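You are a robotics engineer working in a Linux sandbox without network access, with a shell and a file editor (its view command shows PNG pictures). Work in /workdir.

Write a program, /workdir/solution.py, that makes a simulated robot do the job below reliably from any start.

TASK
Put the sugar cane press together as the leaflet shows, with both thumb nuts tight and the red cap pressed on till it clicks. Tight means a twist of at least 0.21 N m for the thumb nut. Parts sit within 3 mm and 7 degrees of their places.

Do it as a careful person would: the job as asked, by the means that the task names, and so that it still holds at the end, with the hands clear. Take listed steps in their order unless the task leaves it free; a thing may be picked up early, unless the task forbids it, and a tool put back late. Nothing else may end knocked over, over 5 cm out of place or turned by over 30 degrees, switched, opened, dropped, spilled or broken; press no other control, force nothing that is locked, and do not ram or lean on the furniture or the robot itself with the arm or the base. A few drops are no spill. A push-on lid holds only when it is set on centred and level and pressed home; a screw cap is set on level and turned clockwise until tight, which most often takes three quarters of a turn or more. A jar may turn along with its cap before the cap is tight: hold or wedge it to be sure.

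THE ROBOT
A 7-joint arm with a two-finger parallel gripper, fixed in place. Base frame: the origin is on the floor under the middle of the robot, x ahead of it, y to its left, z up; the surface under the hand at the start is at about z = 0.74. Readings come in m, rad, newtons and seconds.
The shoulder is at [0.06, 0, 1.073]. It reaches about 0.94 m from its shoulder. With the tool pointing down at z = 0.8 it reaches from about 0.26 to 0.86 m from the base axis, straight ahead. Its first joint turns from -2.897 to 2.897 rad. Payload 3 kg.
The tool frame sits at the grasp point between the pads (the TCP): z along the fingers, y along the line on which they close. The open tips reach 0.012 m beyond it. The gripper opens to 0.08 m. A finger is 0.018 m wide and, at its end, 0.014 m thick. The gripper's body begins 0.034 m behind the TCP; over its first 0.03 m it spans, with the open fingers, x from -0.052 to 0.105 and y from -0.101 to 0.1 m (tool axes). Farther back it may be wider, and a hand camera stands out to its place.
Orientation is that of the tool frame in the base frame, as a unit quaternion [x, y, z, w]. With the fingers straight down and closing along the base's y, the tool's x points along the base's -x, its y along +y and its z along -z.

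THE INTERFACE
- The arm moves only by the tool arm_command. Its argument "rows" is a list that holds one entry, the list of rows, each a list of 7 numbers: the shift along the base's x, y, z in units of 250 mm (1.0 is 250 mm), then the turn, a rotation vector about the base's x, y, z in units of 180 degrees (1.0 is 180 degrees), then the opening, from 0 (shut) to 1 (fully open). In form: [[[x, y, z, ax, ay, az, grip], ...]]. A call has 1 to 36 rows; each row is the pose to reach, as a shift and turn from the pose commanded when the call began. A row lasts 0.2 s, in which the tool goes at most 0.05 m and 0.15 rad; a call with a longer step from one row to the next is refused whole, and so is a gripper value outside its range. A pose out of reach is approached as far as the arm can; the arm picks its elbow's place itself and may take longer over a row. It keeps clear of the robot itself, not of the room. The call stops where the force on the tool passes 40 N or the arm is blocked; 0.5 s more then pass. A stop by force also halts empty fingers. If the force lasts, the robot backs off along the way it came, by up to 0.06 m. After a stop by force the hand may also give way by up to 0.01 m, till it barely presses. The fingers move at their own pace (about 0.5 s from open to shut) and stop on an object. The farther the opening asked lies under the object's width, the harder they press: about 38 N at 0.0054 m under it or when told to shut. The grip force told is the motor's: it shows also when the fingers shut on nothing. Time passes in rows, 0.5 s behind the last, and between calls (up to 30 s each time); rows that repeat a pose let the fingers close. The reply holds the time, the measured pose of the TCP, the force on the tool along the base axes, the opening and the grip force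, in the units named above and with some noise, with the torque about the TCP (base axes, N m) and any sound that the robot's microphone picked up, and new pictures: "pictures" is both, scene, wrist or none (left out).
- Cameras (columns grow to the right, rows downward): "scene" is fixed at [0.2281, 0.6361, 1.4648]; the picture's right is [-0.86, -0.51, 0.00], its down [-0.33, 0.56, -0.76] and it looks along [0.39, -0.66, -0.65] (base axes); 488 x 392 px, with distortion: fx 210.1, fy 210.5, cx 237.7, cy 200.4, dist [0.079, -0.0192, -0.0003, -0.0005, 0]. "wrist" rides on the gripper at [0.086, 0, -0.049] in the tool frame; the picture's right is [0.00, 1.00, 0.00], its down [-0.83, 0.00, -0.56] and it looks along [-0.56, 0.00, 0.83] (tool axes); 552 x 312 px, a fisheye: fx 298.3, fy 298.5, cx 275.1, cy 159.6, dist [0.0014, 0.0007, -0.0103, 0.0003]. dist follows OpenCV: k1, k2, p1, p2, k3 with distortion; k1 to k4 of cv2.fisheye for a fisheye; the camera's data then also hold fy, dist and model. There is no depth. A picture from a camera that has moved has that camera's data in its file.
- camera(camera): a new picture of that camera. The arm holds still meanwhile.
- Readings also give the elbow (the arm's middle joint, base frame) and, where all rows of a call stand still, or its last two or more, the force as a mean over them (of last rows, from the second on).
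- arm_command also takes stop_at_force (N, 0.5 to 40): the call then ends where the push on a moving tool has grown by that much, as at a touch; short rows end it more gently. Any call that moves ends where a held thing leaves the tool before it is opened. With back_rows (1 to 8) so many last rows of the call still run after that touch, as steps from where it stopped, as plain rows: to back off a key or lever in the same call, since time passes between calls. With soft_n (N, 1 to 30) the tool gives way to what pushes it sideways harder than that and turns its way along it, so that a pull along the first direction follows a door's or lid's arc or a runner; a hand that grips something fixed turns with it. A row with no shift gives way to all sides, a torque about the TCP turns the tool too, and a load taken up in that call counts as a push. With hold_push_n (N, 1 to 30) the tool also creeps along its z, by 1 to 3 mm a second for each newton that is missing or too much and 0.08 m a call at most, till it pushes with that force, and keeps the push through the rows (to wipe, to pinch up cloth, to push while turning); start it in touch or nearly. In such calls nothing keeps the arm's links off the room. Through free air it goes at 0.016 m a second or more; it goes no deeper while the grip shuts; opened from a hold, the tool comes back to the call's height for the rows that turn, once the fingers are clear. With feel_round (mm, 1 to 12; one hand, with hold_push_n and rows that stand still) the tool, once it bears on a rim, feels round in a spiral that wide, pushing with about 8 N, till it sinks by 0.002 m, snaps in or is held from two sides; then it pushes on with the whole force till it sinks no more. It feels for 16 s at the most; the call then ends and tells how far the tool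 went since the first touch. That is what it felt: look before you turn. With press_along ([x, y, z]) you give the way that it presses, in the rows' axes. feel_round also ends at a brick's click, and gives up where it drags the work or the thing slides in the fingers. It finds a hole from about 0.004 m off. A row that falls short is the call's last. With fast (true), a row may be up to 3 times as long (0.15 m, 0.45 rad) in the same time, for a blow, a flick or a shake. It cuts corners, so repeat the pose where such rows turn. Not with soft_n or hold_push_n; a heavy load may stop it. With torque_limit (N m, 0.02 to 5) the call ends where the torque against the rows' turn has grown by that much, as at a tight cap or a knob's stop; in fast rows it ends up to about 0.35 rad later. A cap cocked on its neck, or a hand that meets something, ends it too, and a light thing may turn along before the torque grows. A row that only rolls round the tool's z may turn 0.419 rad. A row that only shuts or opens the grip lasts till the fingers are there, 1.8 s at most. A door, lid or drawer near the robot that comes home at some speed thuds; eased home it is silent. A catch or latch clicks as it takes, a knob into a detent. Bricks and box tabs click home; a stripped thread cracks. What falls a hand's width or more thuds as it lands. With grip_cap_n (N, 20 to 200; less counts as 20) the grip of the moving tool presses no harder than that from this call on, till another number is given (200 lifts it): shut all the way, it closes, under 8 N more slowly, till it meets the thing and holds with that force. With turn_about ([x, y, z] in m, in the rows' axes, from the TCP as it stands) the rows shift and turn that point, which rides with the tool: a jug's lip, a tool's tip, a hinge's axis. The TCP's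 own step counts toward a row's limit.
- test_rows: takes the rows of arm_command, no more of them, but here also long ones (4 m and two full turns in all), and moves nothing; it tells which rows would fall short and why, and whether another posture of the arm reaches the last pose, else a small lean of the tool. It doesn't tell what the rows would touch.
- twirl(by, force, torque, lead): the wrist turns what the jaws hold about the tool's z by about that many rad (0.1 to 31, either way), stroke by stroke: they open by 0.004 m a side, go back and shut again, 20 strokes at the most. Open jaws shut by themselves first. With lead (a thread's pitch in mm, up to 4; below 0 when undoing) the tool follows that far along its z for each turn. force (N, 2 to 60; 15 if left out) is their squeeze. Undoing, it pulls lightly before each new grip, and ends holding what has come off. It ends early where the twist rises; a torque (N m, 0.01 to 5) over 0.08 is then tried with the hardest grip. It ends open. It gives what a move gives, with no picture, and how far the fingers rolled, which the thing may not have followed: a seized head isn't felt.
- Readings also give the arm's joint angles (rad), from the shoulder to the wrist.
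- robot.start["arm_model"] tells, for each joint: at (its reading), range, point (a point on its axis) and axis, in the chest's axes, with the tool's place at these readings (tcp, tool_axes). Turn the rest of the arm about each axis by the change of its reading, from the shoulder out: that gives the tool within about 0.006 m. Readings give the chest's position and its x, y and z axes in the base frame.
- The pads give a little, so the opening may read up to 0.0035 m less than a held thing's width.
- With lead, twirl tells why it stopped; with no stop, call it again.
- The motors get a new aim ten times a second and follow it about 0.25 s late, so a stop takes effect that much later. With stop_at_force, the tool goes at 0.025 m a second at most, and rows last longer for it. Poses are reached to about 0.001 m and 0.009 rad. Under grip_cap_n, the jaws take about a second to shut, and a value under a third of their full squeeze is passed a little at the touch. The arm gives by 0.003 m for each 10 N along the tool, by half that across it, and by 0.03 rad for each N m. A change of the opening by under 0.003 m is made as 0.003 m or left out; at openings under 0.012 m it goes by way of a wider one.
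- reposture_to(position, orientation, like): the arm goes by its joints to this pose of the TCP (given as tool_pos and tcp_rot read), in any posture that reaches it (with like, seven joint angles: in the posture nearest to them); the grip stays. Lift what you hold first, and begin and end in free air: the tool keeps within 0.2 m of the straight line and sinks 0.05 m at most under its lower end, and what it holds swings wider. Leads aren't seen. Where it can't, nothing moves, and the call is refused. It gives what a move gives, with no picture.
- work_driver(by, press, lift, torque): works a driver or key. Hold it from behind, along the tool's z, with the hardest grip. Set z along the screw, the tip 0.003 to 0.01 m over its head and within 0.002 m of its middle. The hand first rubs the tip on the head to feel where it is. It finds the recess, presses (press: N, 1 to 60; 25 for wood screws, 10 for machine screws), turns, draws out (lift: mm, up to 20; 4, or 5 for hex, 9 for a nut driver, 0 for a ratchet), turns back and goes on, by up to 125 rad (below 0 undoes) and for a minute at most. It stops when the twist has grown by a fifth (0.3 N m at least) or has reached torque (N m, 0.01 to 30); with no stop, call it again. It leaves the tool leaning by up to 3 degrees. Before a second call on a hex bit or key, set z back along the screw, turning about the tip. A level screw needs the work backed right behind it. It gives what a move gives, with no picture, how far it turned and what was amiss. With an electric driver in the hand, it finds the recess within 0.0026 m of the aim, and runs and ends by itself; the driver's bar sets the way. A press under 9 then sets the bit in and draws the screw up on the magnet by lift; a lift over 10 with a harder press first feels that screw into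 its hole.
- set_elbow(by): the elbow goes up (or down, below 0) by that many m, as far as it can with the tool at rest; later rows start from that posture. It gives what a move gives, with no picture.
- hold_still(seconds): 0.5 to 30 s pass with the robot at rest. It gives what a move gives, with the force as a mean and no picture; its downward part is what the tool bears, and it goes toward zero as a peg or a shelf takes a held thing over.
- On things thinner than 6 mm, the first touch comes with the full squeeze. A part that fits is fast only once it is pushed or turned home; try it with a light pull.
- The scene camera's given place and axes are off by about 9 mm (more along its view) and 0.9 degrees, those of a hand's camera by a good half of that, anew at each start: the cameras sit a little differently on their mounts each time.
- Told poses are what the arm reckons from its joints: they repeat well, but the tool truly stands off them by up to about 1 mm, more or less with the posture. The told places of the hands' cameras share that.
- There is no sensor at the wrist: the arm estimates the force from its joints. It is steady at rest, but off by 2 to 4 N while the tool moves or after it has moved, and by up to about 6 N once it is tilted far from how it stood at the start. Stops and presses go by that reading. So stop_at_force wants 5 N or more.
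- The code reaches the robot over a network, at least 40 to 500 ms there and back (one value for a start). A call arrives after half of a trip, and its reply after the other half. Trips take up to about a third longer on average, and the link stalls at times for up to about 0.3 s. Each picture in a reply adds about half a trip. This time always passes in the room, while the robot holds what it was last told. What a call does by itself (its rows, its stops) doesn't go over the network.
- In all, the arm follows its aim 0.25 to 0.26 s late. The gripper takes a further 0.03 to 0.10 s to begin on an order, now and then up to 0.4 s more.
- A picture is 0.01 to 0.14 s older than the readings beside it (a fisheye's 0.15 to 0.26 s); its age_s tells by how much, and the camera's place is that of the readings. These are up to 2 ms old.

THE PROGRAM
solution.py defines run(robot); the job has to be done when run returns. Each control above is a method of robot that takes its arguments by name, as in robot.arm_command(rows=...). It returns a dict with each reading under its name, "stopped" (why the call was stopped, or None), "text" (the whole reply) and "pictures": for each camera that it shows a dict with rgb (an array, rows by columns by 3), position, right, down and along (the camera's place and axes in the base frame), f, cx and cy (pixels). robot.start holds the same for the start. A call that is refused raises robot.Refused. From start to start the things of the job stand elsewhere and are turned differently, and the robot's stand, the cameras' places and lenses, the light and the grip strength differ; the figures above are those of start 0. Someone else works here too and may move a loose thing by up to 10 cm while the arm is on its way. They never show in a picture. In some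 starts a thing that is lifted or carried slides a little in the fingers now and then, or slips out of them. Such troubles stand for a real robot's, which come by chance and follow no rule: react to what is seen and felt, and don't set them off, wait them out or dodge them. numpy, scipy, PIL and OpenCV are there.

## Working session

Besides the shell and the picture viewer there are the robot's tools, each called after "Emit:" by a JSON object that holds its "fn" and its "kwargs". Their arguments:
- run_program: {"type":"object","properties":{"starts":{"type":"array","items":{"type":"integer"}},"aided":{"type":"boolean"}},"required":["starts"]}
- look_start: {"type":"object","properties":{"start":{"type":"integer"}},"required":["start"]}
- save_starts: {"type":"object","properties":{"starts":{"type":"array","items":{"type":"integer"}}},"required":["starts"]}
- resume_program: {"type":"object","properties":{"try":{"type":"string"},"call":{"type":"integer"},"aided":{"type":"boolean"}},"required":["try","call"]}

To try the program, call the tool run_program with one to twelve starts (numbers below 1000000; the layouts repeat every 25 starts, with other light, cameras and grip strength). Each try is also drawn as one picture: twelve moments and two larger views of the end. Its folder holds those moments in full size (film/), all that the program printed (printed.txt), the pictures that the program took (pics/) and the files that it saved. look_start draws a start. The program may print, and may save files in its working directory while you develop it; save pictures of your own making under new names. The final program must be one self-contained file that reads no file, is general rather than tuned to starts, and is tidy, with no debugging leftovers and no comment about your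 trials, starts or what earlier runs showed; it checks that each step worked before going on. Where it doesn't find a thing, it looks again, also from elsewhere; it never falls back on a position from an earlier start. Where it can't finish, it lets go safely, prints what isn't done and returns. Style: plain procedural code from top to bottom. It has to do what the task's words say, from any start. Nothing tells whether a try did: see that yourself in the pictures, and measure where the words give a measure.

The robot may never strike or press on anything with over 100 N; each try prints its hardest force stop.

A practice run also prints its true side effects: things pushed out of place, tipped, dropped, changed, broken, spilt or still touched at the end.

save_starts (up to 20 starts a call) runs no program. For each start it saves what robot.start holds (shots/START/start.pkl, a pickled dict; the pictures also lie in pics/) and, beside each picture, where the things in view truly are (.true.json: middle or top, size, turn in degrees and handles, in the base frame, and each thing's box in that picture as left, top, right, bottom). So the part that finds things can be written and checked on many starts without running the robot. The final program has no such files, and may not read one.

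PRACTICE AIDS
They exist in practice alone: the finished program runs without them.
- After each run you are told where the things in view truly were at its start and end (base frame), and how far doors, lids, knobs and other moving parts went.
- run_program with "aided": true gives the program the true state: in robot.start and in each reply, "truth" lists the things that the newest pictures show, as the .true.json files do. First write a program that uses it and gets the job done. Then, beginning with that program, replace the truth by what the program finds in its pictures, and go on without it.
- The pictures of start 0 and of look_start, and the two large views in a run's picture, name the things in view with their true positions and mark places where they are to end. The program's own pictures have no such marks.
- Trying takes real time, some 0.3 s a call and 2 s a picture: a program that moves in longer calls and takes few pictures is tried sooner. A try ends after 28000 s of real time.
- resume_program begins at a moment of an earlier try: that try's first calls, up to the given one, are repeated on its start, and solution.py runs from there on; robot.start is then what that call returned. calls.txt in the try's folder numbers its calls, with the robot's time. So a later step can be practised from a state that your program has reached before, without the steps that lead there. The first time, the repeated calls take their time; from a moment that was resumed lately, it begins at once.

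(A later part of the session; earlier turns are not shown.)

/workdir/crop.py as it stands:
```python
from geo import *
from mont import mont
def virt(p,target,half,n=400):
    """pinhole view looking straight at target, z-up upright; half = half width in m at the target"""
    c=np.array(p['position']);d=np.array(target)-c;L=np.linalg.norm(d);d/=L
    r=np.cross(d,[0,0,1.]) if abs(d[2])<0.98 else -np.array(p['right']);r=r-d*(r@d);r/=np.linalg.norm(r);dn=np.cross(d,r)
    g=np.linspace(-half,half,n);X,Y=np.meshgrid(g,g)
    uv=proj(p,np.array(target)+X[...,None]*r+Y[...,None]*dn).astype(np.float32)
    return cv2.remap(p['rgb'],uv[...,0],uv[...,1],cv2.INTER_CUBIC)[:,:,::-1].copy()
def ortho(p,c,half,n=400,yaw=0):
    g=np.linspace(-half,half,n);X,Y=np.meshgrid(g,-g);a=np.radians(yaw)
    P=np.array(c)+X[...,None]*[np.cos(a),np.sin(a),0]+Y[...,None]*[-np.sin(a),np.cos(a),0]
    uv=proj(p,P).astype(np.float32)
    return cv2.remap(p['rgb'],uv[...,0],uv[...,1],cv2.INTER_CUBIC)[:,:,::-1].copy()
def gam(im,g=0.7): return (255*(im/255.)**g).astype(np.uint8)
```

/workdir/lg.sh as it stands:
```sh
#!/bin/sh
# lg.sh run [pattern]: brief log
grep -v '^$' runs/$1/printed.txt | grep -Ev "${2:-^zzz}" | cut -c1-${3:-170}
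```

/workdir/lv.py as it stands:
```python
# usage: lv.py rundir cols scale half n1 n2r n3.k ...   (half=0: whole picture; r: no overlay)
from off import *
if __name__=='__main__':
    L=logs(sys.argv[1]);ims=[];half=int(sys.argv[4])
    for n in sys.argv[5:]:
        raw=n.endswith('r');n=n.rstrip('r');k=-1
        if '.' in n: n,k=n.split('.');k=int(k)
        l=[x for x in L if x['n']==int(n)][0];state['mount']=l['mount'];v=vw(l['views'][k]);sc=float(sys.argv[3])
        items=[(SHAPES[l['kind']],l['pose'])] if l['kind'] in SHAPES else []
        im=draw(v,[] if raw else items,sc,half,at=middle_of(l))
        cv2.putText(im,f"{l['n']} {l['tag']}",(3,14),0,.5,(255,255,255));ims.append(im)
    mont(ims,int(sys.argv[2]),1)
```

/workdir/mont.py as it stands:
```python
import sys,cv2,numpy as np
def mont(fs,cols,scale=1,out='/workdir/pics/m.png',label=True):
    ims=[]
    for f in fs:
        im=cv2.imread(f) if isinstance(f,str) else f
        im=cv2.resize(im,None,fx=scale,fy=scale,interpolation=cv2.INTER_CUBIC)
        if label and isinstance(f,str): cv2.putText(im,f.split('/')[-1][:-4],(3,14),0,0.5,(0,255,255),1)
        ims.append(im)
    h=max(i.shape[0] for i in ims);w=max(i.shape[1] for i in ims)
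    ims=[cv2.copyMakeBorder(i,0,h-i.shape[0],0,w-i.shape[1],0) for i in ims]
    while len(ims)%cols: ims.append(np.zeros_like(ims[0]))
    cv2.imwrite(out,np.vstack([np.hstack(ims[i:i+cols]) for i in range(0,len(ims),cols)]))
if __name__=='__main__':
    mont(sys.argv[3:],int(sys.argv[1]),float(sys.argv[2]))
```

```bash
cd /workdir && cat off.py && ./lg.sh 026_start50 | sed -n '/^118/,/^123/p' && python lv.py 026_start50 2 1.5 0 119 120 && cp pics/m.png pics/m1.png && python lv.py 026_start74 2 1.5 0 113 114 115 116 117 120
```

```text
import sys,time,pickle,json,glob
import clean as s
from clean import *
from mont import mont
from crop import gam
np.set_printoptions(suppress=True,precision=2,linewidth=160)
CAMT=np.eye(4);CAMT[:3]=np.array([[0,1,0],[-0.8269,0,-0.5623],[-0.5623,0,0.8269],[0.086,0,-0.049]]).T
CAMT[:3,:3]=Rotation.from_matrix(CAMT[:3,:3]).as_matrix()
state.update(camera=CAMT,mount=np.zeros(6),shoulder=np.array([.06,0,1.073]),held=None,things=[],grip=.08,width=.08)
def mkview(p,width=0.08): return view_from(p,camera_told(p)@inverse(CAMT),width)
NAME={'cane press base':'base','brass bush':'bush','spacer sleeve':'sleeve','gear wheel':'gear','top plate':'plate','thumb nut':'nut','spindle cap':'cap','roller holder':'holder','cane press leaflet':'leaflet'}
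def tpose(t):
    k=NAME.get(t['name'],t['name']);y=t['yaw']*DEG;P=pose_of(*t['centre'][:2],TABLE,y)
    if k=='base': P=P@pose_of(y=.014)
    if k=='crank': P=P@pose_of(-.041)
    if t['tilt']: k='lying '+k
    return k,P
def truth(s): return json.load(open(f'/workdir/shots/{s%25}/pics/000_scene.true.json'))['things']
def logs(run):
    L=pickle.load(open(f'runs/{run}/logs.pkl','rb'));F=sorted(glob.glob(f'runs/{run}/pics/*wrist.png'))
    for l in L:
        for w in l['views']:
            if 'pic' in w: w['file']=F[w['pic']]
    return L
def enter(l):
    state.update(mount=l['mount'],camera=l['camera'],wood=l['wood'],things=[dict(t) for t in l['things']],tool=l['tool'],held=None)
    state['base']=[t for t in state['things'] if t['kind']=='base'][0]
def vw(w):
    w=dict(w)
    if 'file' in w: w['rgb']=cv2.GaussianBlur(cv2.imread(w['file'])[:,:,::-1].astype(np.float32),(0,0),.7)
    w['rgb']=w['rgb'].astype(np.float32);w['fingers']=[(FINGER,w['tool']@pose_of(yaw=t)@pose_of(y=w['width']/2)) for t in(0,np.pi)]
    return w if 'back' in w else mounted(w,state['mount'])
def draw(v,items,scale=3,half=None,others=(),at=None):
    im=cv2.resize(gam(np.clip(v['rgb'],0,255).astype(np.uint8))[:,:,::-1],None,fx=scale,fy=scale,interpolation=cv2.INTER_CUBIC);allp=[]
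    for form,pose in items:
        e=edges_seen(form,pose,v['camera'][:3,3],[*v['fingers'],*others]);u=project(v,carry(pose,e[:,:3]));allp.append(u)
        for q in u: cv2.circle(im,tuple(np.round((q+.5)*scale-.5).astype(int)),0,(0,255,255),1)
    if half:
        u=np.vstack(allp) if at is None else project(v,at)[None];c=(u.min(0)+u.max(0))/2*scale if len(u) else np.array([0.,0]);im=cv2.getRectSubPix(im,(2*half,2*half),tuple(map(float,c)))
    return im
118 1198 check gear driv 0.52 shor - gear 0.82 gear 0.76 slee - slee - bush - bush - nut 0.58 nut 0.50 plat 0.60
119 1204 located crank 0.69/0.69 d [-0.4  0.2] -1
120 1223 located crank 0.62/0.55 d [0.  0.2] 0
  forget crank [772.4 -83.5  19.6] up 1.00 yaw -135
Setback: the crank is not between the pads
121 1255 base base 0.75 d [ 0.2 -0. ] 0.07
122 1255 stock base cpu 1 missing [] crank 0.38 [767.8 -87.7  19.6] up 1.00 yaw -136
123 1263 located crank 0.69/0.69 d [3.4 3. ] -0
```

View /workdir/pics/m1.png

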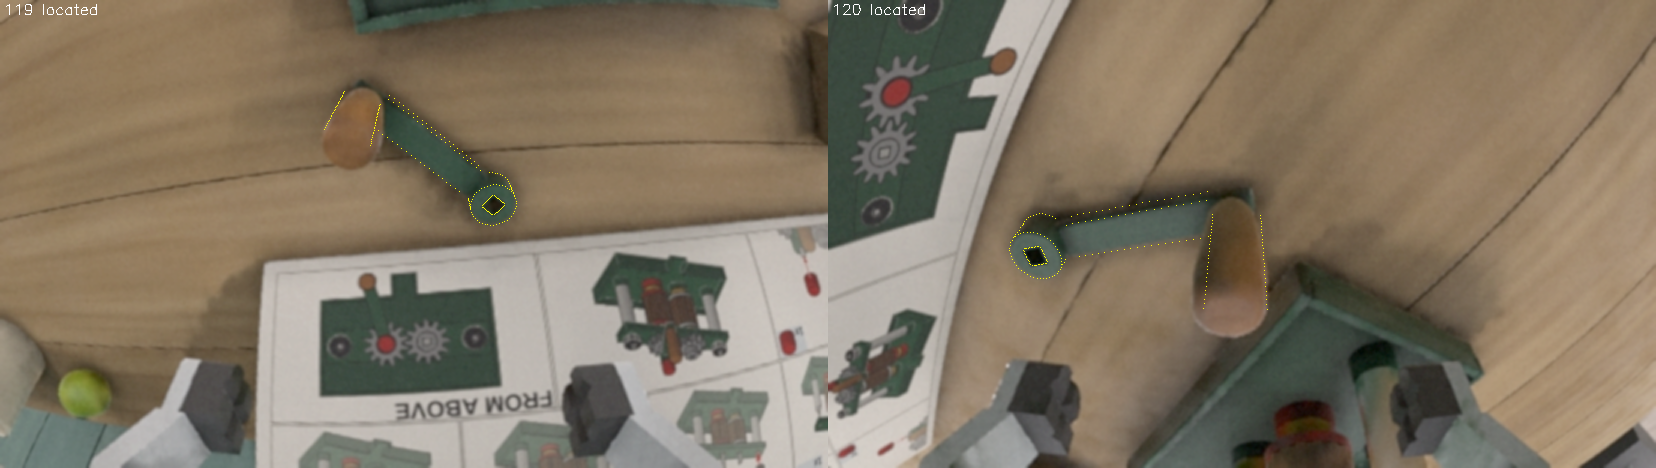

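View /workdir/pics/m.png

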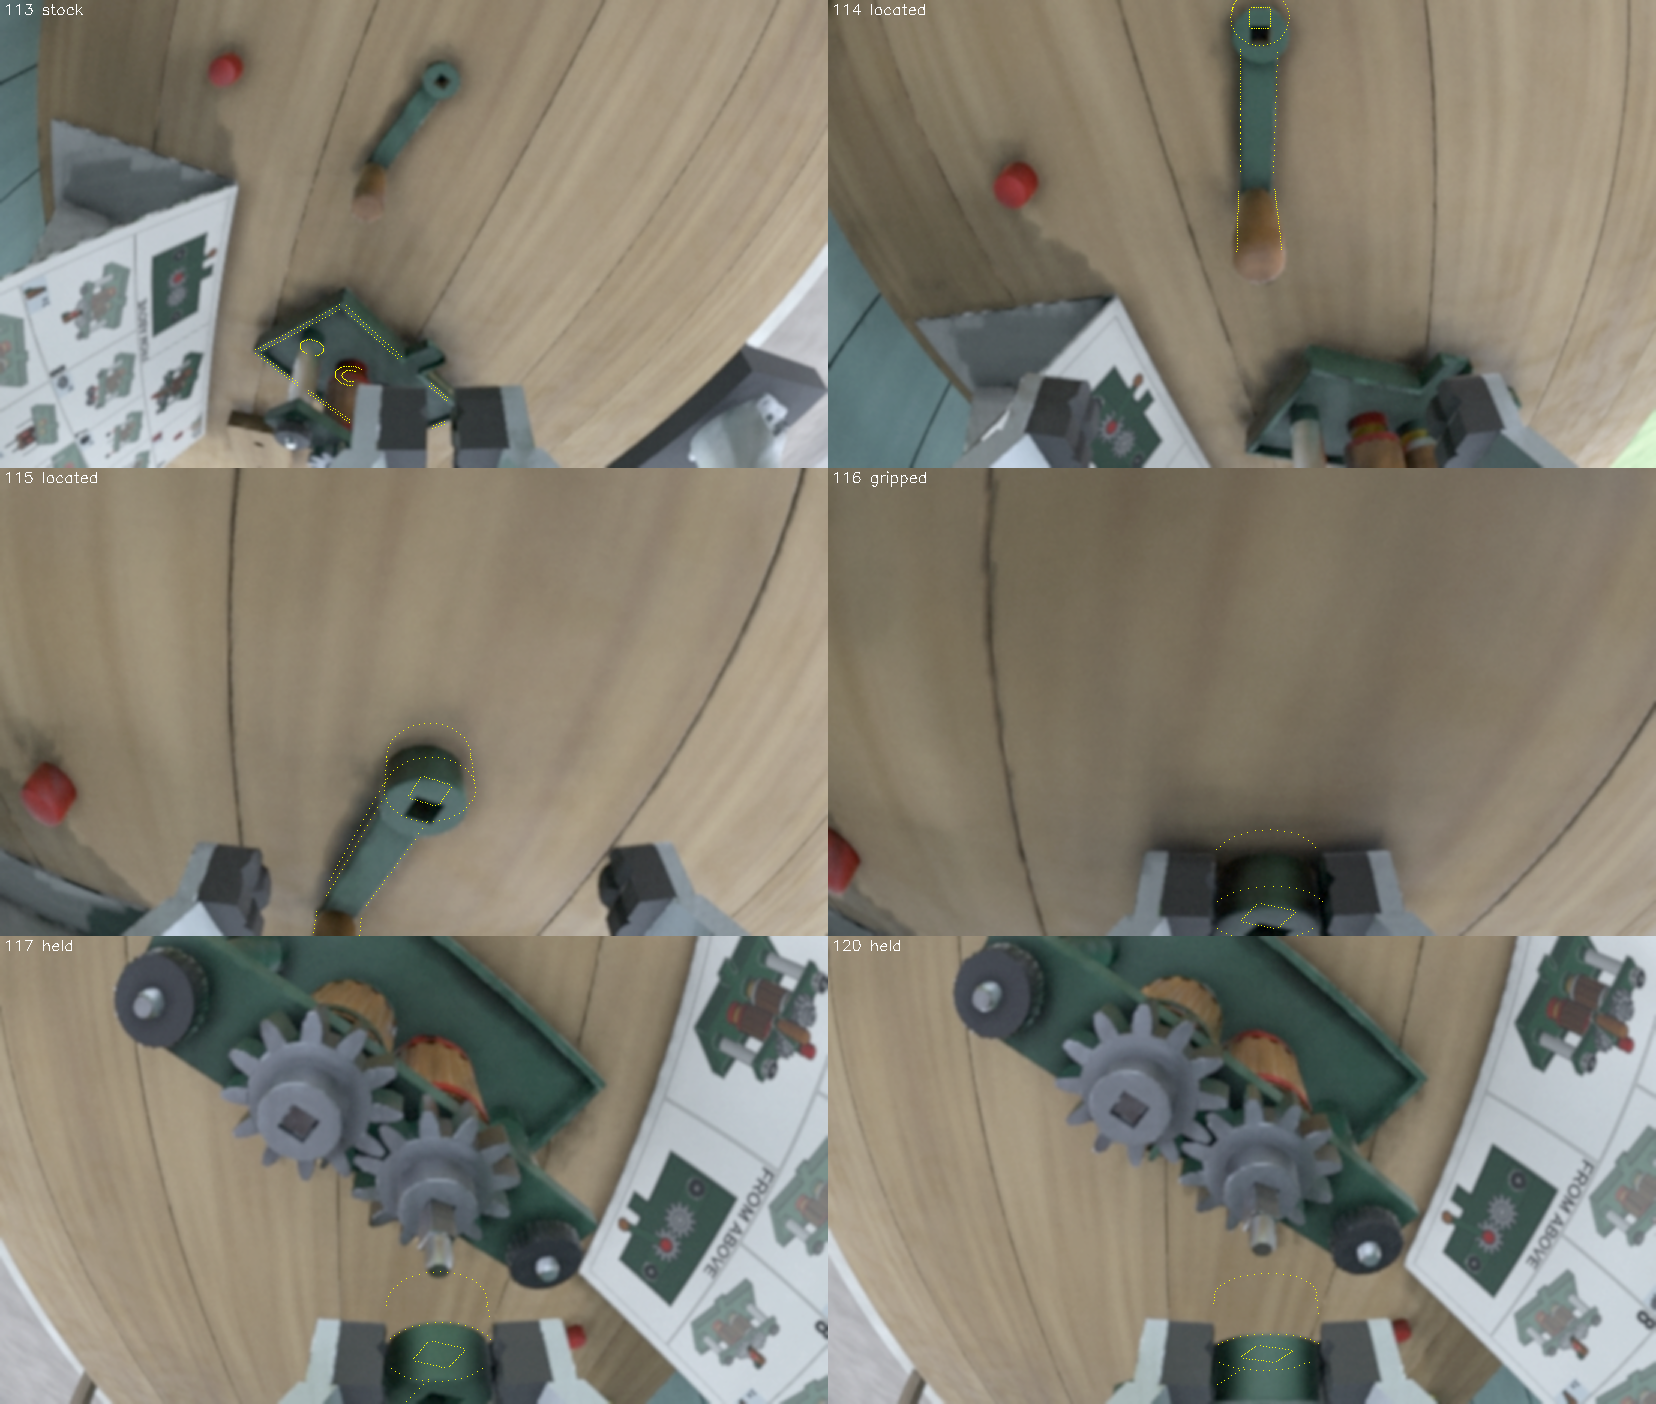

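```bash
cd /workdir && python lv.py 026_start62 2 1.4 0 11 14 30 31 && grep -h "gripped" runs/0*_start3/printed.txt | head -3; grep -h -B1 "left the tool" runs/*/printed.txt | grep -v Setback | cut -c1-200
```

```text
3 gripped bush w 26.6 F [ 0.7 -0.7 -0.1] {}
10 gripped bush w 26.6 F [ 0.  -0.6  0.2] {}
17 gripped short roller w 8.0 F [ 0.6  0.  -1.3] {}
    raise Trouble(f"a move fell short ({stopped})")
<run_path>.Trouble: a move fell short (stopped in row 14: the held thing left the tool; the commanded pose is now the measured one)
--
38 256.9 gripped sleeve w 21.3 F [-0.1 -0.9  0.9] {}
TROUBLE 260.0 ('sleeve', -80, 30, 0, 134) a move fell short (stopped in row 4: the held thing left the tool; the commanded pose is now the measured one) [0.472 0.39  0.942] 0.0
--
28 244 gripped short roller w 8.1 lean -0 0.57 F 26 at [  0.5  -0.5 109.2]
  * stop 246 stopped in row 4: the held thing left the tool; the commanded pose is now the measured one [768.8 159.  225.5]
--
112 1070 gripped crank w 23.3 lean -0 0.77 F 27 at [ 0.1  0.2 13.9]
  * stop 1072 stopped in row 5: the held thing left the tool; the commanded pose is now the measured one [ 724.3 -245.8  116.5]
```

View /workdir/pics/m.png

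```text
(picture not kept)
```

```bash
cd /workdir && cat src/c_views.py src/d_find.py
```

```text
# ---------------------------------------------------------------- pictures

def camera_told(picture):
    camera = np.eye(4)
    camera[:3] = np.array([picture[key] for key in ("right", "down", "along", "position")]).T
    camera[:3, :3] = Rotation.from_matrix(camera[:3, :3]).as_matrix()
    return camera


def mounted(view, mount):
    """The view with its camera placed by the tool's pose, which is told more finely than the camera's."""
    camera = view["tool"] @ state["camera"] @ pose_of(*mount[:3]) @ turned(mount[3:])
    return {**view, "camera": camera, "back": inverse(camera)}


def view_from(picture, tool, width):
    fingers = [(FINGER, tool @ pose_of(yaw=turn) @ pose_of(y=width / 2)) for turn in (0, np.pi)]
    return mounted({"tool": tool, "fingers": fingers, "lens": np.array(picture["dist"]),
                    "focal": np.array([picture["f"], picture["fy"]]),
                    "centre": np.array([picture["cx"], picture["cy"]]),
                    "rgb": cv2.GaussianBlur(picture["rgb"].astype(np.float32), (0, 0), 0.7)}, state["mount"])


def project(view, points):
    local = carry(view["back"], points)
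    radius = np.hypot(local[..., 0], local[..., 1]) + 1e-12
    angle = np.minimum(np.arctan2(radius, local[..., 2]), 1.3)
    bent = angle * np.polyval([*view["lens"][3::-1], 1], angle ** 2)
    return local[..., :2] * (bent / radius)[..., None] * view["focal"] + view["centre"]


def unproject(view, pixel, z):
    """The point at height z that shows at the pixel."""
    flat = (np.asarray(pixel) - view["centre"]) / view["focal"]
    bent = angle = np.linalg.norm(flat) + 1e-12
    for _ in range(5):
        angle = bent / np.polyval([*view["lens"][3::-1], 1], angle ** 2)
    camera = view["camera"]
    ray = camera[:3, :3] @ np.r_[flat / bent * np.sin(angle), np.cos(angle)]
    return camera[:3, 3] + ray * (z - camera[2, 3]) / min(ray[2], -1e-3)


def distance_to(view, point):
    return np.linalg.norm(point - view["camera"][:3, 3])


def within(view, pixels, margin=3):
    size = np.array(view["rgb"].shape[1::-1])
    return ((pixels > margin) & (pixels < size - 1 - margin)).all(-1)


def sample(image, pixels, method=cv2.INTER_LINEAR):
    return cv2.remap(image, pixels.astype(np.float32), None, method, borderMode=cv2.BORDER_REPLICATE)


def match_edges(view, form, pose, reach, others=()):
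    """Finds the picture's edge near each seen edge point, up to reach pixels across it."""
    edges = edges_seen(form, pose, view["camera"][:3, 3], [*view["fingers"], *others])
    pixels = project(view, carry(pose, edges[:, :3]))
    along = project(view, carry(pose, edges[:, :3] + 1e-4 * edges[:, 3:])) - pixels
    along /= np.linalg.norm(along, axis=1)[:, None] + 1e-12
    shown = within(view, pixels)
    points, pixels, along = edges[shown, :3], pixels[shown], along[shown]
    across = along[:, ::-1] * (1, -1)
    if not len(points):
        return points, pixels, across, np.zeros(0)
    steps = np.arange(-reach - 1, reach + 1.01, 0.5)
    path = pixels[:, None] + steps[:, None] * across[:, None]
    profile = sum(sample(view["rgb"], path + k * along[:, None], cv2.INTER_CUBIC) for k in (-1, 0, 1)) / 3
    slope = np.linalg.norm(profile[:, 2:] - profile[:, :-2], axis=2)
    left, middle, right, steps = slope[:, :-2], slope[:, 1:-1], slope[:, 2:], steps[2:-2]
    peaks = np.sqrt(middle) * (middle >= left) * (middle >= right) * np.exp(-0.5 * (steps / reach) ** 2)
    best = np.arange(len(points)), peaks.argmax(1)
    left, middle, right = left[best], middle[best], right[best]
    offset = steps[best[1]] + 0.25 * (left - right) / np.minimum(left - 2 * middle + right, -1e-6)
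    contrast = middle * 170 / (np.minimum(profile.mean((1, 2)), 130) + 40)
    weight = np.clip((contrast - 3) / 9, 0, 1) * (peaks[best] > 0)
    return points, pixels + np.clip(offset, -reach, reach)[:, None] * across, across, weight


def misses(view, match, pose):
    points, pixels, across, _ = match
    return ((project(view, carry(pose, points)) - pixels) * across).sum(1)


def edge_errors(views, matches, pose, reach):
    """The edges' misses in pixels, damped so that stray edges count little."""
    miss = np.concatenate([misses(view, match, pose) for view, match in zip(views, matches)]) / (0.3 * reach)
    weight = np.concatenate([match[3] for match in matches])
    return 0.3 * reach * np.sign(miss) * np.sqrt(weight * np.log1p(miss ** 2))


def agreement(form, pose, views, others):
    """The share of the shape's edges that the pictures show in their places."""
    matches = [match_edges(view, form, pose, 1.5, others) for view in views]
    agree = np.concatenate([match[3] * (np.abs(misses(view, match, pose)) < 0.8) for view, match in zip(views, matches)])
    return agree.sum() / (len(agree) + 10)


def fit(form, pose, views, slack, reaches=(4, 2.5, 1.5, 1.5), others=(), pivot=np.eye(4)):
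    """Refines a pose on the pictures' edges; returns it with its agreement.

    Slack tells how far the pose may be off along and about the axes of the pivot, which is
    given in the shape's frame; 0 holds an axis fixed.
    """
    slack = np.array(slack, float)
    free = np.flatnonzero(slack)

    def moved(values):
        step = np.zeros(6)
        step[free] = values * slack[free]
        return pose @ pivot @ pose_of(*step[:3]) @ turned(step[3:]) @ inverse(pivot)

    values = np.zeros(len(free))
    for reach in reaches:
        matches = [match_edges(view, form, moved(values), reach, others) for view in views]
        values = least_squares(lambda x: np.r_[edge_errors(views, matches, moved(x), reach), x], values, max_nfev=4).x
    return moved(values), agreement(form, moved(values), views, others)


ON_TABLE = (10 * MM, 10 * MM, 0, 0, 0, 0.2)


# ---------------------------------------------------------------- the base and the camera's mount

def red_rings(view):
    """Pixels of the red patches that are about as large as the base's red socket."""
    red, green, blue = np.moveaxis(view["rgb"] + 4, -1, 0)
    mask = ((red / green > 1.5) & (red / green > 1.3 * green / blue)).astype(np.uint8)
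    outlines, _ = cv2.findContours(mask, cv2.RETR_EXTERNAL, cv2.CHAIN_APPROX_NONE)
    found = []
    for outline in outlines:
        moments = cv2.moments(cv2.convexHull(outline))
        if moments["m00"] > 30:
            pixel = np.array([moments["m10"], moments["m01"]]) / moments["m00"]
            distance = distance_to(view, unproject(view, pixel, TABLE + RIM * MM))
            width = np.sqrt(moments["m00"] * 4 / np.pi) * distance / view["focal"][0]
            if 24 * MM < width < 42 * MM and within(view, pixel, 18 * MM * view["focal"][0] / distance):
                found.append(pixel)
    return found


def spot_base(view):
    """The base's rough pose from one picture: a red socket in a green tray. Returns score, pose, pixel."""
    red, green, blue = np.moveaxis(view["rgb"] + 4, -1, 0)
    painted = ((green > 1.05 * red) & (green > 1.03 * blue)).astype(np.float32)
    inner, outer = [frame(105 + d, 60 + d, RIM - 5, 8)[:, :3] * MM for d in (-10, 14)]
    best = (0.0, None, None)
    for pixel in red_rings(view):
        socket = unproject(view, pixel, TABLE + (RIM - 2) * MM)
        for yaw in np.arange(0, 360, 3) * DEG:
            pose = pose_of(socket[0], socket[1], TABLE, yaw) @ pose_of(-SOCKET_X * MM)
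            tray, bench = [project(view, carry(pose, points)) for points in (inner, outer)]
            score = (sample(painted, tray[None])[0] * within(view, tray)).mean() - sample(painted, bench[None]).mean()
            if score > best[0]:
                best = (score, pose, pixel)
    return best


def calibrate(views):
    """Finds how the hand camera sits on its mount, and the base's pose; None without enough sightings."""
    sightings = [(view, *spot_base(view)) for view in views]
    sightings = [s for s in sightings if s[1] > 0.55]
    sightings = [s for s in sightings if gap(s[2], sightings[-1][2]) < 0.04]
    if len(sightings) < 4:
        return None
    views, newest = [s[0] for s in sightings], sightings[-1][2]
    usual = np.array([8 * MM] * 3 + [0.012] * 3)

    def socket_errors(x):
        socket = (x[6], x[7], TABLE + (RIM - 2) * MM)
        return np.concatenate([project(mounted(s[0], x[:6]), socket) - s[3] for s in sightings] + [x[:6] / usual])

    def base_errors(x):
        trial = [mounted(view, x[:6]) for view in views]
        return np.r_[edge_errors(trial, matches, pose_of(x[6], x[7], TABLE, x[8]), reach), x[:6] / usual]

    x = np.r_[np.zeros(6), carry(newest, (SOCKET_X * MM, 0, 0))[:2]]
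    x = least_squares(socket_errors, x, x_scale=0.01, loss="soft_l1").x
    yaw = yaw_of(newest) + np.median([wrap(yaw_of(s[2]) - yaw_of(newest)) for s in sightings])
    base = pose_of(x[6], x[7], TABLE, yaw) @ pose_of(-SOCKET_X * MM)
    base, _ = fit(SHAPES["base"], base, [mounted(view, x[:6]) for view in views], ON_TABLE, (5, 3, 2))
    x = np.r_[x[:6], base[:2, 3], yaw_of(base)]
    for reach in (3, 3, 3, 2, 2, 2, 1.5, 1.5):
        matches = [match_edges(mounted(view, x[:6]), SHAPES["base"], base, reach) for view in views]
        x = least_squares(base_errors, x, x_scale=0.01, max_nfev=10).x
        base = pose_of(x[6], x[7], TABLE, x[8])
    state["mount"] = x[:6]
    return base

# ---------------------------------------------------------------- finding things by colour
# Colours are logarithms relative to the bench's wood: red over green, green over blue, brightness.

COLOURS = {
    "wood": ((-0.09, 0.09), (-0.13, 0.15), (-9, 9)),
    "green": ((-0.9, -0.38), (-0.27, 0.05), (-9, 0.3)),
    "red": ((0.45, 9), (-9, 0.1), (-9, 9)),
    "brass": ((-0.17, 0.12), (0.22, 9), (-9, 9)),
    "brown": ((0.1, 0.5), (-0.02, 9), (-9, 9)),
    "pink": ((-0.04, 9), (-9, -0.11), (-9, 9)),
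    "grey": ((-0.38, -0.08), (-9, -0.15), (-1.0, 9)),
    "black": ((-0.36, 0.2), (-9, 0.15), (-9, -0.7)),
    "dark": ((-9, 9), (-9, 9), (-9, -0.6)),
    "steel": ((-0.38, -0.08), (-9, -0.15), (-9, 9)),
}
CELL = 2.5 * MM


def disc(inner, outer, x=0.0):
    grid = np.mgrid[-outer:outer + 0.1, -outer:outer + 0.1].reshape(2, -1).T
    radius = np.linalg.norm(grid, axis=1)
    return grid[(radius >= inner) & (radius <= outer)] + (x, 0)


def patch(half_x, half_y, x=0.0, y=0.0):
    return np.mgrid[-half_x:half_x + 0.1:1.5, -half_y:half_y + 0.1:1.5].reshape(2, -1).T + (x, y)


def border(half_x, half_y, x=0.0):
    return np.vstack([frame(half_x + d, half_y + d, 0, 1.5)[:, :2] for d in (0, 2, 4, 6)]) + (x, 0)


def roller_looks(band):
    standing = [("rusty", z, disc(0, 18), disc(28, 36), 1.5) for z in (24, 47, 70)]
    lying = [("rusty", 24, patch(20, 17), np.vstack([patch(20, 3, 0, y) for y in (-32, 32)]))]
    lying += [(band, 36, patch(2, 14, x), patch(2, 14, 0.65 * x), 3) for x in (-27, 27)]
    return [([STANDING], (1, 1), standing), ([LYING, (0, -np.pi / 2, 0)], (180, 7.5), lying)]


STANDING, LYING, OVERTURNED = (0, 0, 0), (0, np.pi / 2, 0), (0, np.pi, 0)
ANY_WAY_UP = [STANDING, OVERTURNED, LYING]
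# How each kind may look: the ways it may rest, the turns to try (span and step in degrees), and its marks.
# A mark: colour, height, where it shows, where it does not, and a gain for faint marks.
LOOKS = {
    "base": [([STANDING], (360, 3), [("green", 24, border(95, 50), border(112, 67), 1.3),
                                     ("green", 20, patch(12, 8, 0, -76), patch(12, 8, 0, 76), 1.5)])],
    "leaflet": [([STANDING], (360, 3), [("grey", 3, patch(205, 12, 0, -74), patch(205, 8, 0, -102))]
                 + [("wood", 0, patch(12, 12, x, -84), None, 1.3) for x in (-232, 232)])],
    "holder": [([STANDING], (180, 3), [("wood", 26, np.vstack([disc(10, 30, x) for x in (-40, 40)]), None)]
                + [("dark", 26, disc(0, 4, x), disc(10, 14, x), 1.5) for x in (-40, 40)])],
    "drive roller": roller_looks("red"),
    "short roller": roller_looks("steel"),
    "plate": [([STANDING], (180, 5), [("green", 10, patch(94, 17), border(103, 26))])],
    "crank": [([STANDING], (360, 6), [("green", 8, np.vstack([disc(5, 11), patch(26, 6, 38)]), border(50, 18, 34), 1.3),
                                      ("brown", 40, disc(0, 7, 85), disc(18, 24, 85), 1.3)])],
    "gear": [(ANY_WAY_UP[:2], (1, 1), [("steel", 12, disc(7, 21), disc(32, 40)), ("steel", 12, disc(17, 21), None)])],
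    "sleeve": [([STANDING], (1, 1), [("grey", 72, disc(6, 10), disc(14, 19), 1.3)]),
               ([LYING], (180, 10), [("grey", 15, patch(32, 6), patch(32, 4, 0, y)) for y in (-21, 21)]
                + [("grey", 15, patch(32, 6), patch(4, 6, x)) for x in (-48, 48)])],
    "bush": [(ANY_WAY_UP, (1, 1), [("brass", 17, disc(6, 12), disc(19, 27))])],
    "nut": [(ANY_WAY_UP, (1, 1), [("black", 12, disc(0, 12), disc(20, 27))])],
    "cap": [(ANY_WAY_UP, (1, 1), [("red", 11, disc(0, 9), disc(16, 22))])],
}


def learn_wood(views, base):
    around = carry(base, frame(135, 100, 0)[:, :3] * MM)
    colours = [sample(view["rgb"], project(view, around)[None])[0] for view in views]
    state["wood"] = np.median(np.vstack(colours), axis=0)


def colour_maps(view):
    """How much each pixel is of each colour; 'clear' is 0 where the fingers show."""
    if "colours" not in view:
        red, green, blue = np.moveaxis(np.log((view["rgb"] + 4) / (state["wood"] + 4)), -1, 0)
        clear = np.zeros(red.shape, np.float32)
        clear[2:-2, 2:-2] = 1
        corners = np.vstack([frame(13, 16, z, 8)[:, :3] + (0, y, 0) for z, y in ((14, 13), (-20, 15))]) * MM
        for _, finger in view["fingers"]:
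            cv2.fillConvexPoly(clear, cv2.convexHull(project(view, carry(finger, corners)).astype(np.int32)), 0)
        view["colours"] = {"clear": clear}
        for name, limits in COLOURS.items():
            depth = np.min([np.minimum(value - low, high - value)
                            for value, (low, high) in zip((red - green, green - blue, green), limits)], axis=0)
            view["colours"][name] = (np.clip(0.5 + depth / 0.08, 0, 1) * clear).astype(np.float32)
        view["colours"]["rusty"] = np.minimum(sum(view["colours"][name] for name in ("brown", "red", "pink")), 1)
    return view["colours"]


def slice_at(area, z, colour):
    """A colour on the level z millimetres over the bench, as a mean over the area's pictures."""
    if (z, colour) not in area["slices"]:
        coarse = cv2.resize(area["grid"], None, fx=0.2, fy=0.2)
        points = np.dstack([coarse, np.full(coarse.shape[:2], TABLE + z * MM)])
        total = seen = 0
        for view in area["views"]:
            pixels = cv2.resize(project(view, points).astype(np.float32), area["grid"].shape[1::-1])
            total = total + sample(colour_maps(view)[colour], pixels)
            seen = seen + sample(colour_maps(view)["clear"], pixels)
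        area["slices"][z, colour] = total / np.maximum(seen, 0.5)
    return area["slices"][z, colour]


def area_of(views, centre, half):
    steps = CELL * np.arange(-5 * (half // (5 * CELL)), 5 * (half // (5 * CELL)))
    area = {"views": views, "slices": {}, "grid": np.dstack(np.meshgrid(centre[0] + steps, centre[1] + steps))}
    wood = cv2.findNonZero(cv2.erode((slice_at(area, 0, "wood") > 0.6).astype(np.uint8), np.ones((7, 7))))
    area["on bench"] = np.zeros(area["grid"].shape[:2], np.float32)
    if wood is not None:
        cv2.fillConvexPoly(area["on bench"], cv2.convexHull(wood), 1)
    return area


def stencil(shows, lacks, yaw):
    groups = [(shows, 1.0)] + ([] if lacks is None else [(lacks, -1.0)])
    reach = int(max(np.linalg.norm(points, axis=1).max() for points, _ in groups) * MM / CELL) + 2
    kernel = np.zeros((2 * reach + 1, 2 * reach + 1), np.float32)
    for points, sign in groups:
        cells = np.rint(points @ pose_of(yaw=yaw)[:2, :2].T * MM / CELL).astype(int) + reach
        np.add.at(kernel, (cells[:, 1], cells[:, 0]), sign / len(points))
    return kernel


def candidates(area, turns, marks):
    """The places in the area that show the marks, best first, as (score, pose)."""
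    best = np.full(area["grid"].shape[:2], -1.0, np.float32)
    turn = np.zeros_like(best)
    for yaw in np.arange(0, *turns) * DEG:
        scores = np.minimum([cv2.filter2D(slice_at(area, z, colour), -1, stencil(shows, lacks, yaw)) * (gain[0] if gain else 1)
                             for colour, z, shows, lacks, *gain in marks], 1)
        score = np.sqrt(np.maximum(scores.min(0), 0) * np.maximum(scores.mean(0), 0))
        turn[score > best] = yaw
        best = np.maximum(best, score)
    best *= area["on bench"] * (np.abs(np.linalg.norm(area["grid"], axis=2) - 0.72) < 0.43)
    while best.max() > 0.15:
        row, column = np.unravel_index(best.argmax(), best.shape)
        yield float(best[row, column]), pose_of(*area["grid"][row, column], TABLE, turn[row, column])
        cv2.circle(best, (int(column), int(row)), int(0.025 / CELL), -1, -1)


# ---------------------------------------------------------------- telling things by their edges

def neighbours(thing):
    return [other for other in state["things"]
            if other is not thing and other is not state["held"] and gap(other["pose"], thing["pose"]) < 0.35]


def forms_of(things):
    return [(SHAPES[thing["kind"]], thing["pose"]) for thing in things]


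def views_of(point, views, count):
    """The nearest pictures that show the point."""
    shown = [view for view in views if within(view, project(view, point), 15)
             and sample(colour_maps(view)["clear"], project(view, point)[None, None])[0, 0] > 0.5]
    return sorted(shown, key=lambda view: distance_to(view, point))[:count]


def fit_resting(thing, views, reaches, others):
    """Fits a thing's place and turn on its support; sets how well its edges agree."""
    spin = 0.2 * (thing["kind"] not in ("bush", "sleeve", "nut", "cap") or abs(thing["pose"][2, 2]) < 0.98)
    thing["pose"], thing["agree"] = fit(
        SHAPES[thing["kind"]], thing["pose"], views, (10 * MM, 10 * MM, 0, 0, 0, spin), reaches,
        forms_of(others), inverse(thing["pose"]) @ pose_of(*middle_of(thing)))
    return thing


def clashes(thing, others):
    points = points_of(thing)
    return any(inside(other, points, 1.5 * MM).mean() > 0.05 for other in others)


def levels_at(place, others):
    """The heights of the broad tops that a thing at the place may rest on."""
    tops = {other["pose"][2, 3] + solid[5] for other in others if other["kind"] in ("base", "holder", "plate")
            for solid in SHAPES[other["kind"]]["solids"] if min(solid[2:4]) > 0.015
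            and (np.abs(carry(inverse(other["pose"]), place[:3, 3])[:2] - solid[:2]) < solid[2:4]).all()}
    return sorted(tops) or [TABLE]


def recognise(kind, tilts, place, any_turn, views, others):
    """The thing of this kind, resting at about the place, that agrees best with the pictures; or None."""
    trials = []
    for level, tilt in product(levels_at(place, others), tilts):
        turns = range(0, 360, 30) if any_turn and tilt == LYING else [0]
        for turn in turns if kind != "gear" else (0, 10, 20):
            where = pose_of(*place[:2, 3], level, yaw_of(place) + turn * DEG)
            trials.append({"kind": kind, "pose": resting(kind, tilt, where)})
    trials = [fit_resting(trial, views, (6, 4, 2.5), others) for trial in trials if not clashes(trial, others)]
    trials = [fit_resting({**trial, "pose": trial["pose"] @ pose_of(z=slide * MM)}, views, (2.5, 1.5, 1.5), others)
              for trial in sorted(trials, key=lambda trial: -trial["agree"])[:3]
              for slide in ((0, -6, 6) if abs(trial["pose"][2, 2]) < 0.7 else (0,))]
    return max(trials, key=lambda trial: trial["agree"] * (1.1 if upright(trial) else 1), default=None)


def redness(roller, views):
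    """How much redder a roller's bands show than its body."""
    tints = [0.0]
    for view, (z, sign) in product(views, ((20, 1), (74, 1), (35, -1), (59, -1))):
        points = ring(22.2, z)[:, :3] * MM
        facing = ((carry(inverse(roller["pose"]), view["camera"][:3, 3]) - points) * points)[:, :2].sum(1) > 0
        pixels = project(view, carry(roller["pose"], points[facing]))
        if facing.any() and within(view, pixels).all():
            red, green, _ = sample(view["rgb"] + 4, pixels[None])[0].T
            tints.append(sign * (np.log(red / green).mean() - np.log(state["wood"][0] / state["wood"][1]) - 0.2))
    return np.mean(tints)


def sightings(area, kind, count):
    """What in the area may be things of the kind, each with a score for its colours and edges."""
    found = []
    for tilts, turns, marks in LOOKS[kind]:
        tried = 0
        for score, place in islice(candidates(area, turns, marks), 4 * count):
            views = views_of(place[:3, 3] + UP * marks[0][1] * MM, area["views"], 6 if kind == "leaflet" else 4)
            others = [] if kind == "base" else neighbours({"pose": place})
            thing = views and tried < count and recognise(kind, tilts, place, turns[0] == 1, views, others)
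            tried += bool(thing)
            if thing and ("roller" not in kind or (redness(thing, views) > 0) == (kind == "drive roller")):
                found.append({**thing, "score": thing["agree"] * score ** 0.3})
    return sorted(found, key=lambda thing: -thing["score"])


def find_square(thing, views, others):
    """Turns a standing roller or gear so that its square agrees with the pictures."""
    trials = [fit(SQUARES[thing["kind"]], thing["pose"] @ pose_of(yaw=turn * DEG), views,
                  (0.5 * MM, 0.5 * MM, 0, 0, 0, 0.15), (2.5, 1.5, 1.2), forms_of(others)) for turn in range(-45, 45, 15)]
    pose = max(trials, key=lambda trial: trial[1])[0]
    thing["pose"] = thing["pose"] @ pose_of(yaw=wrap(yaw_of(pose) - yaw_of(thing["pose"]), np.pi / 2))
```

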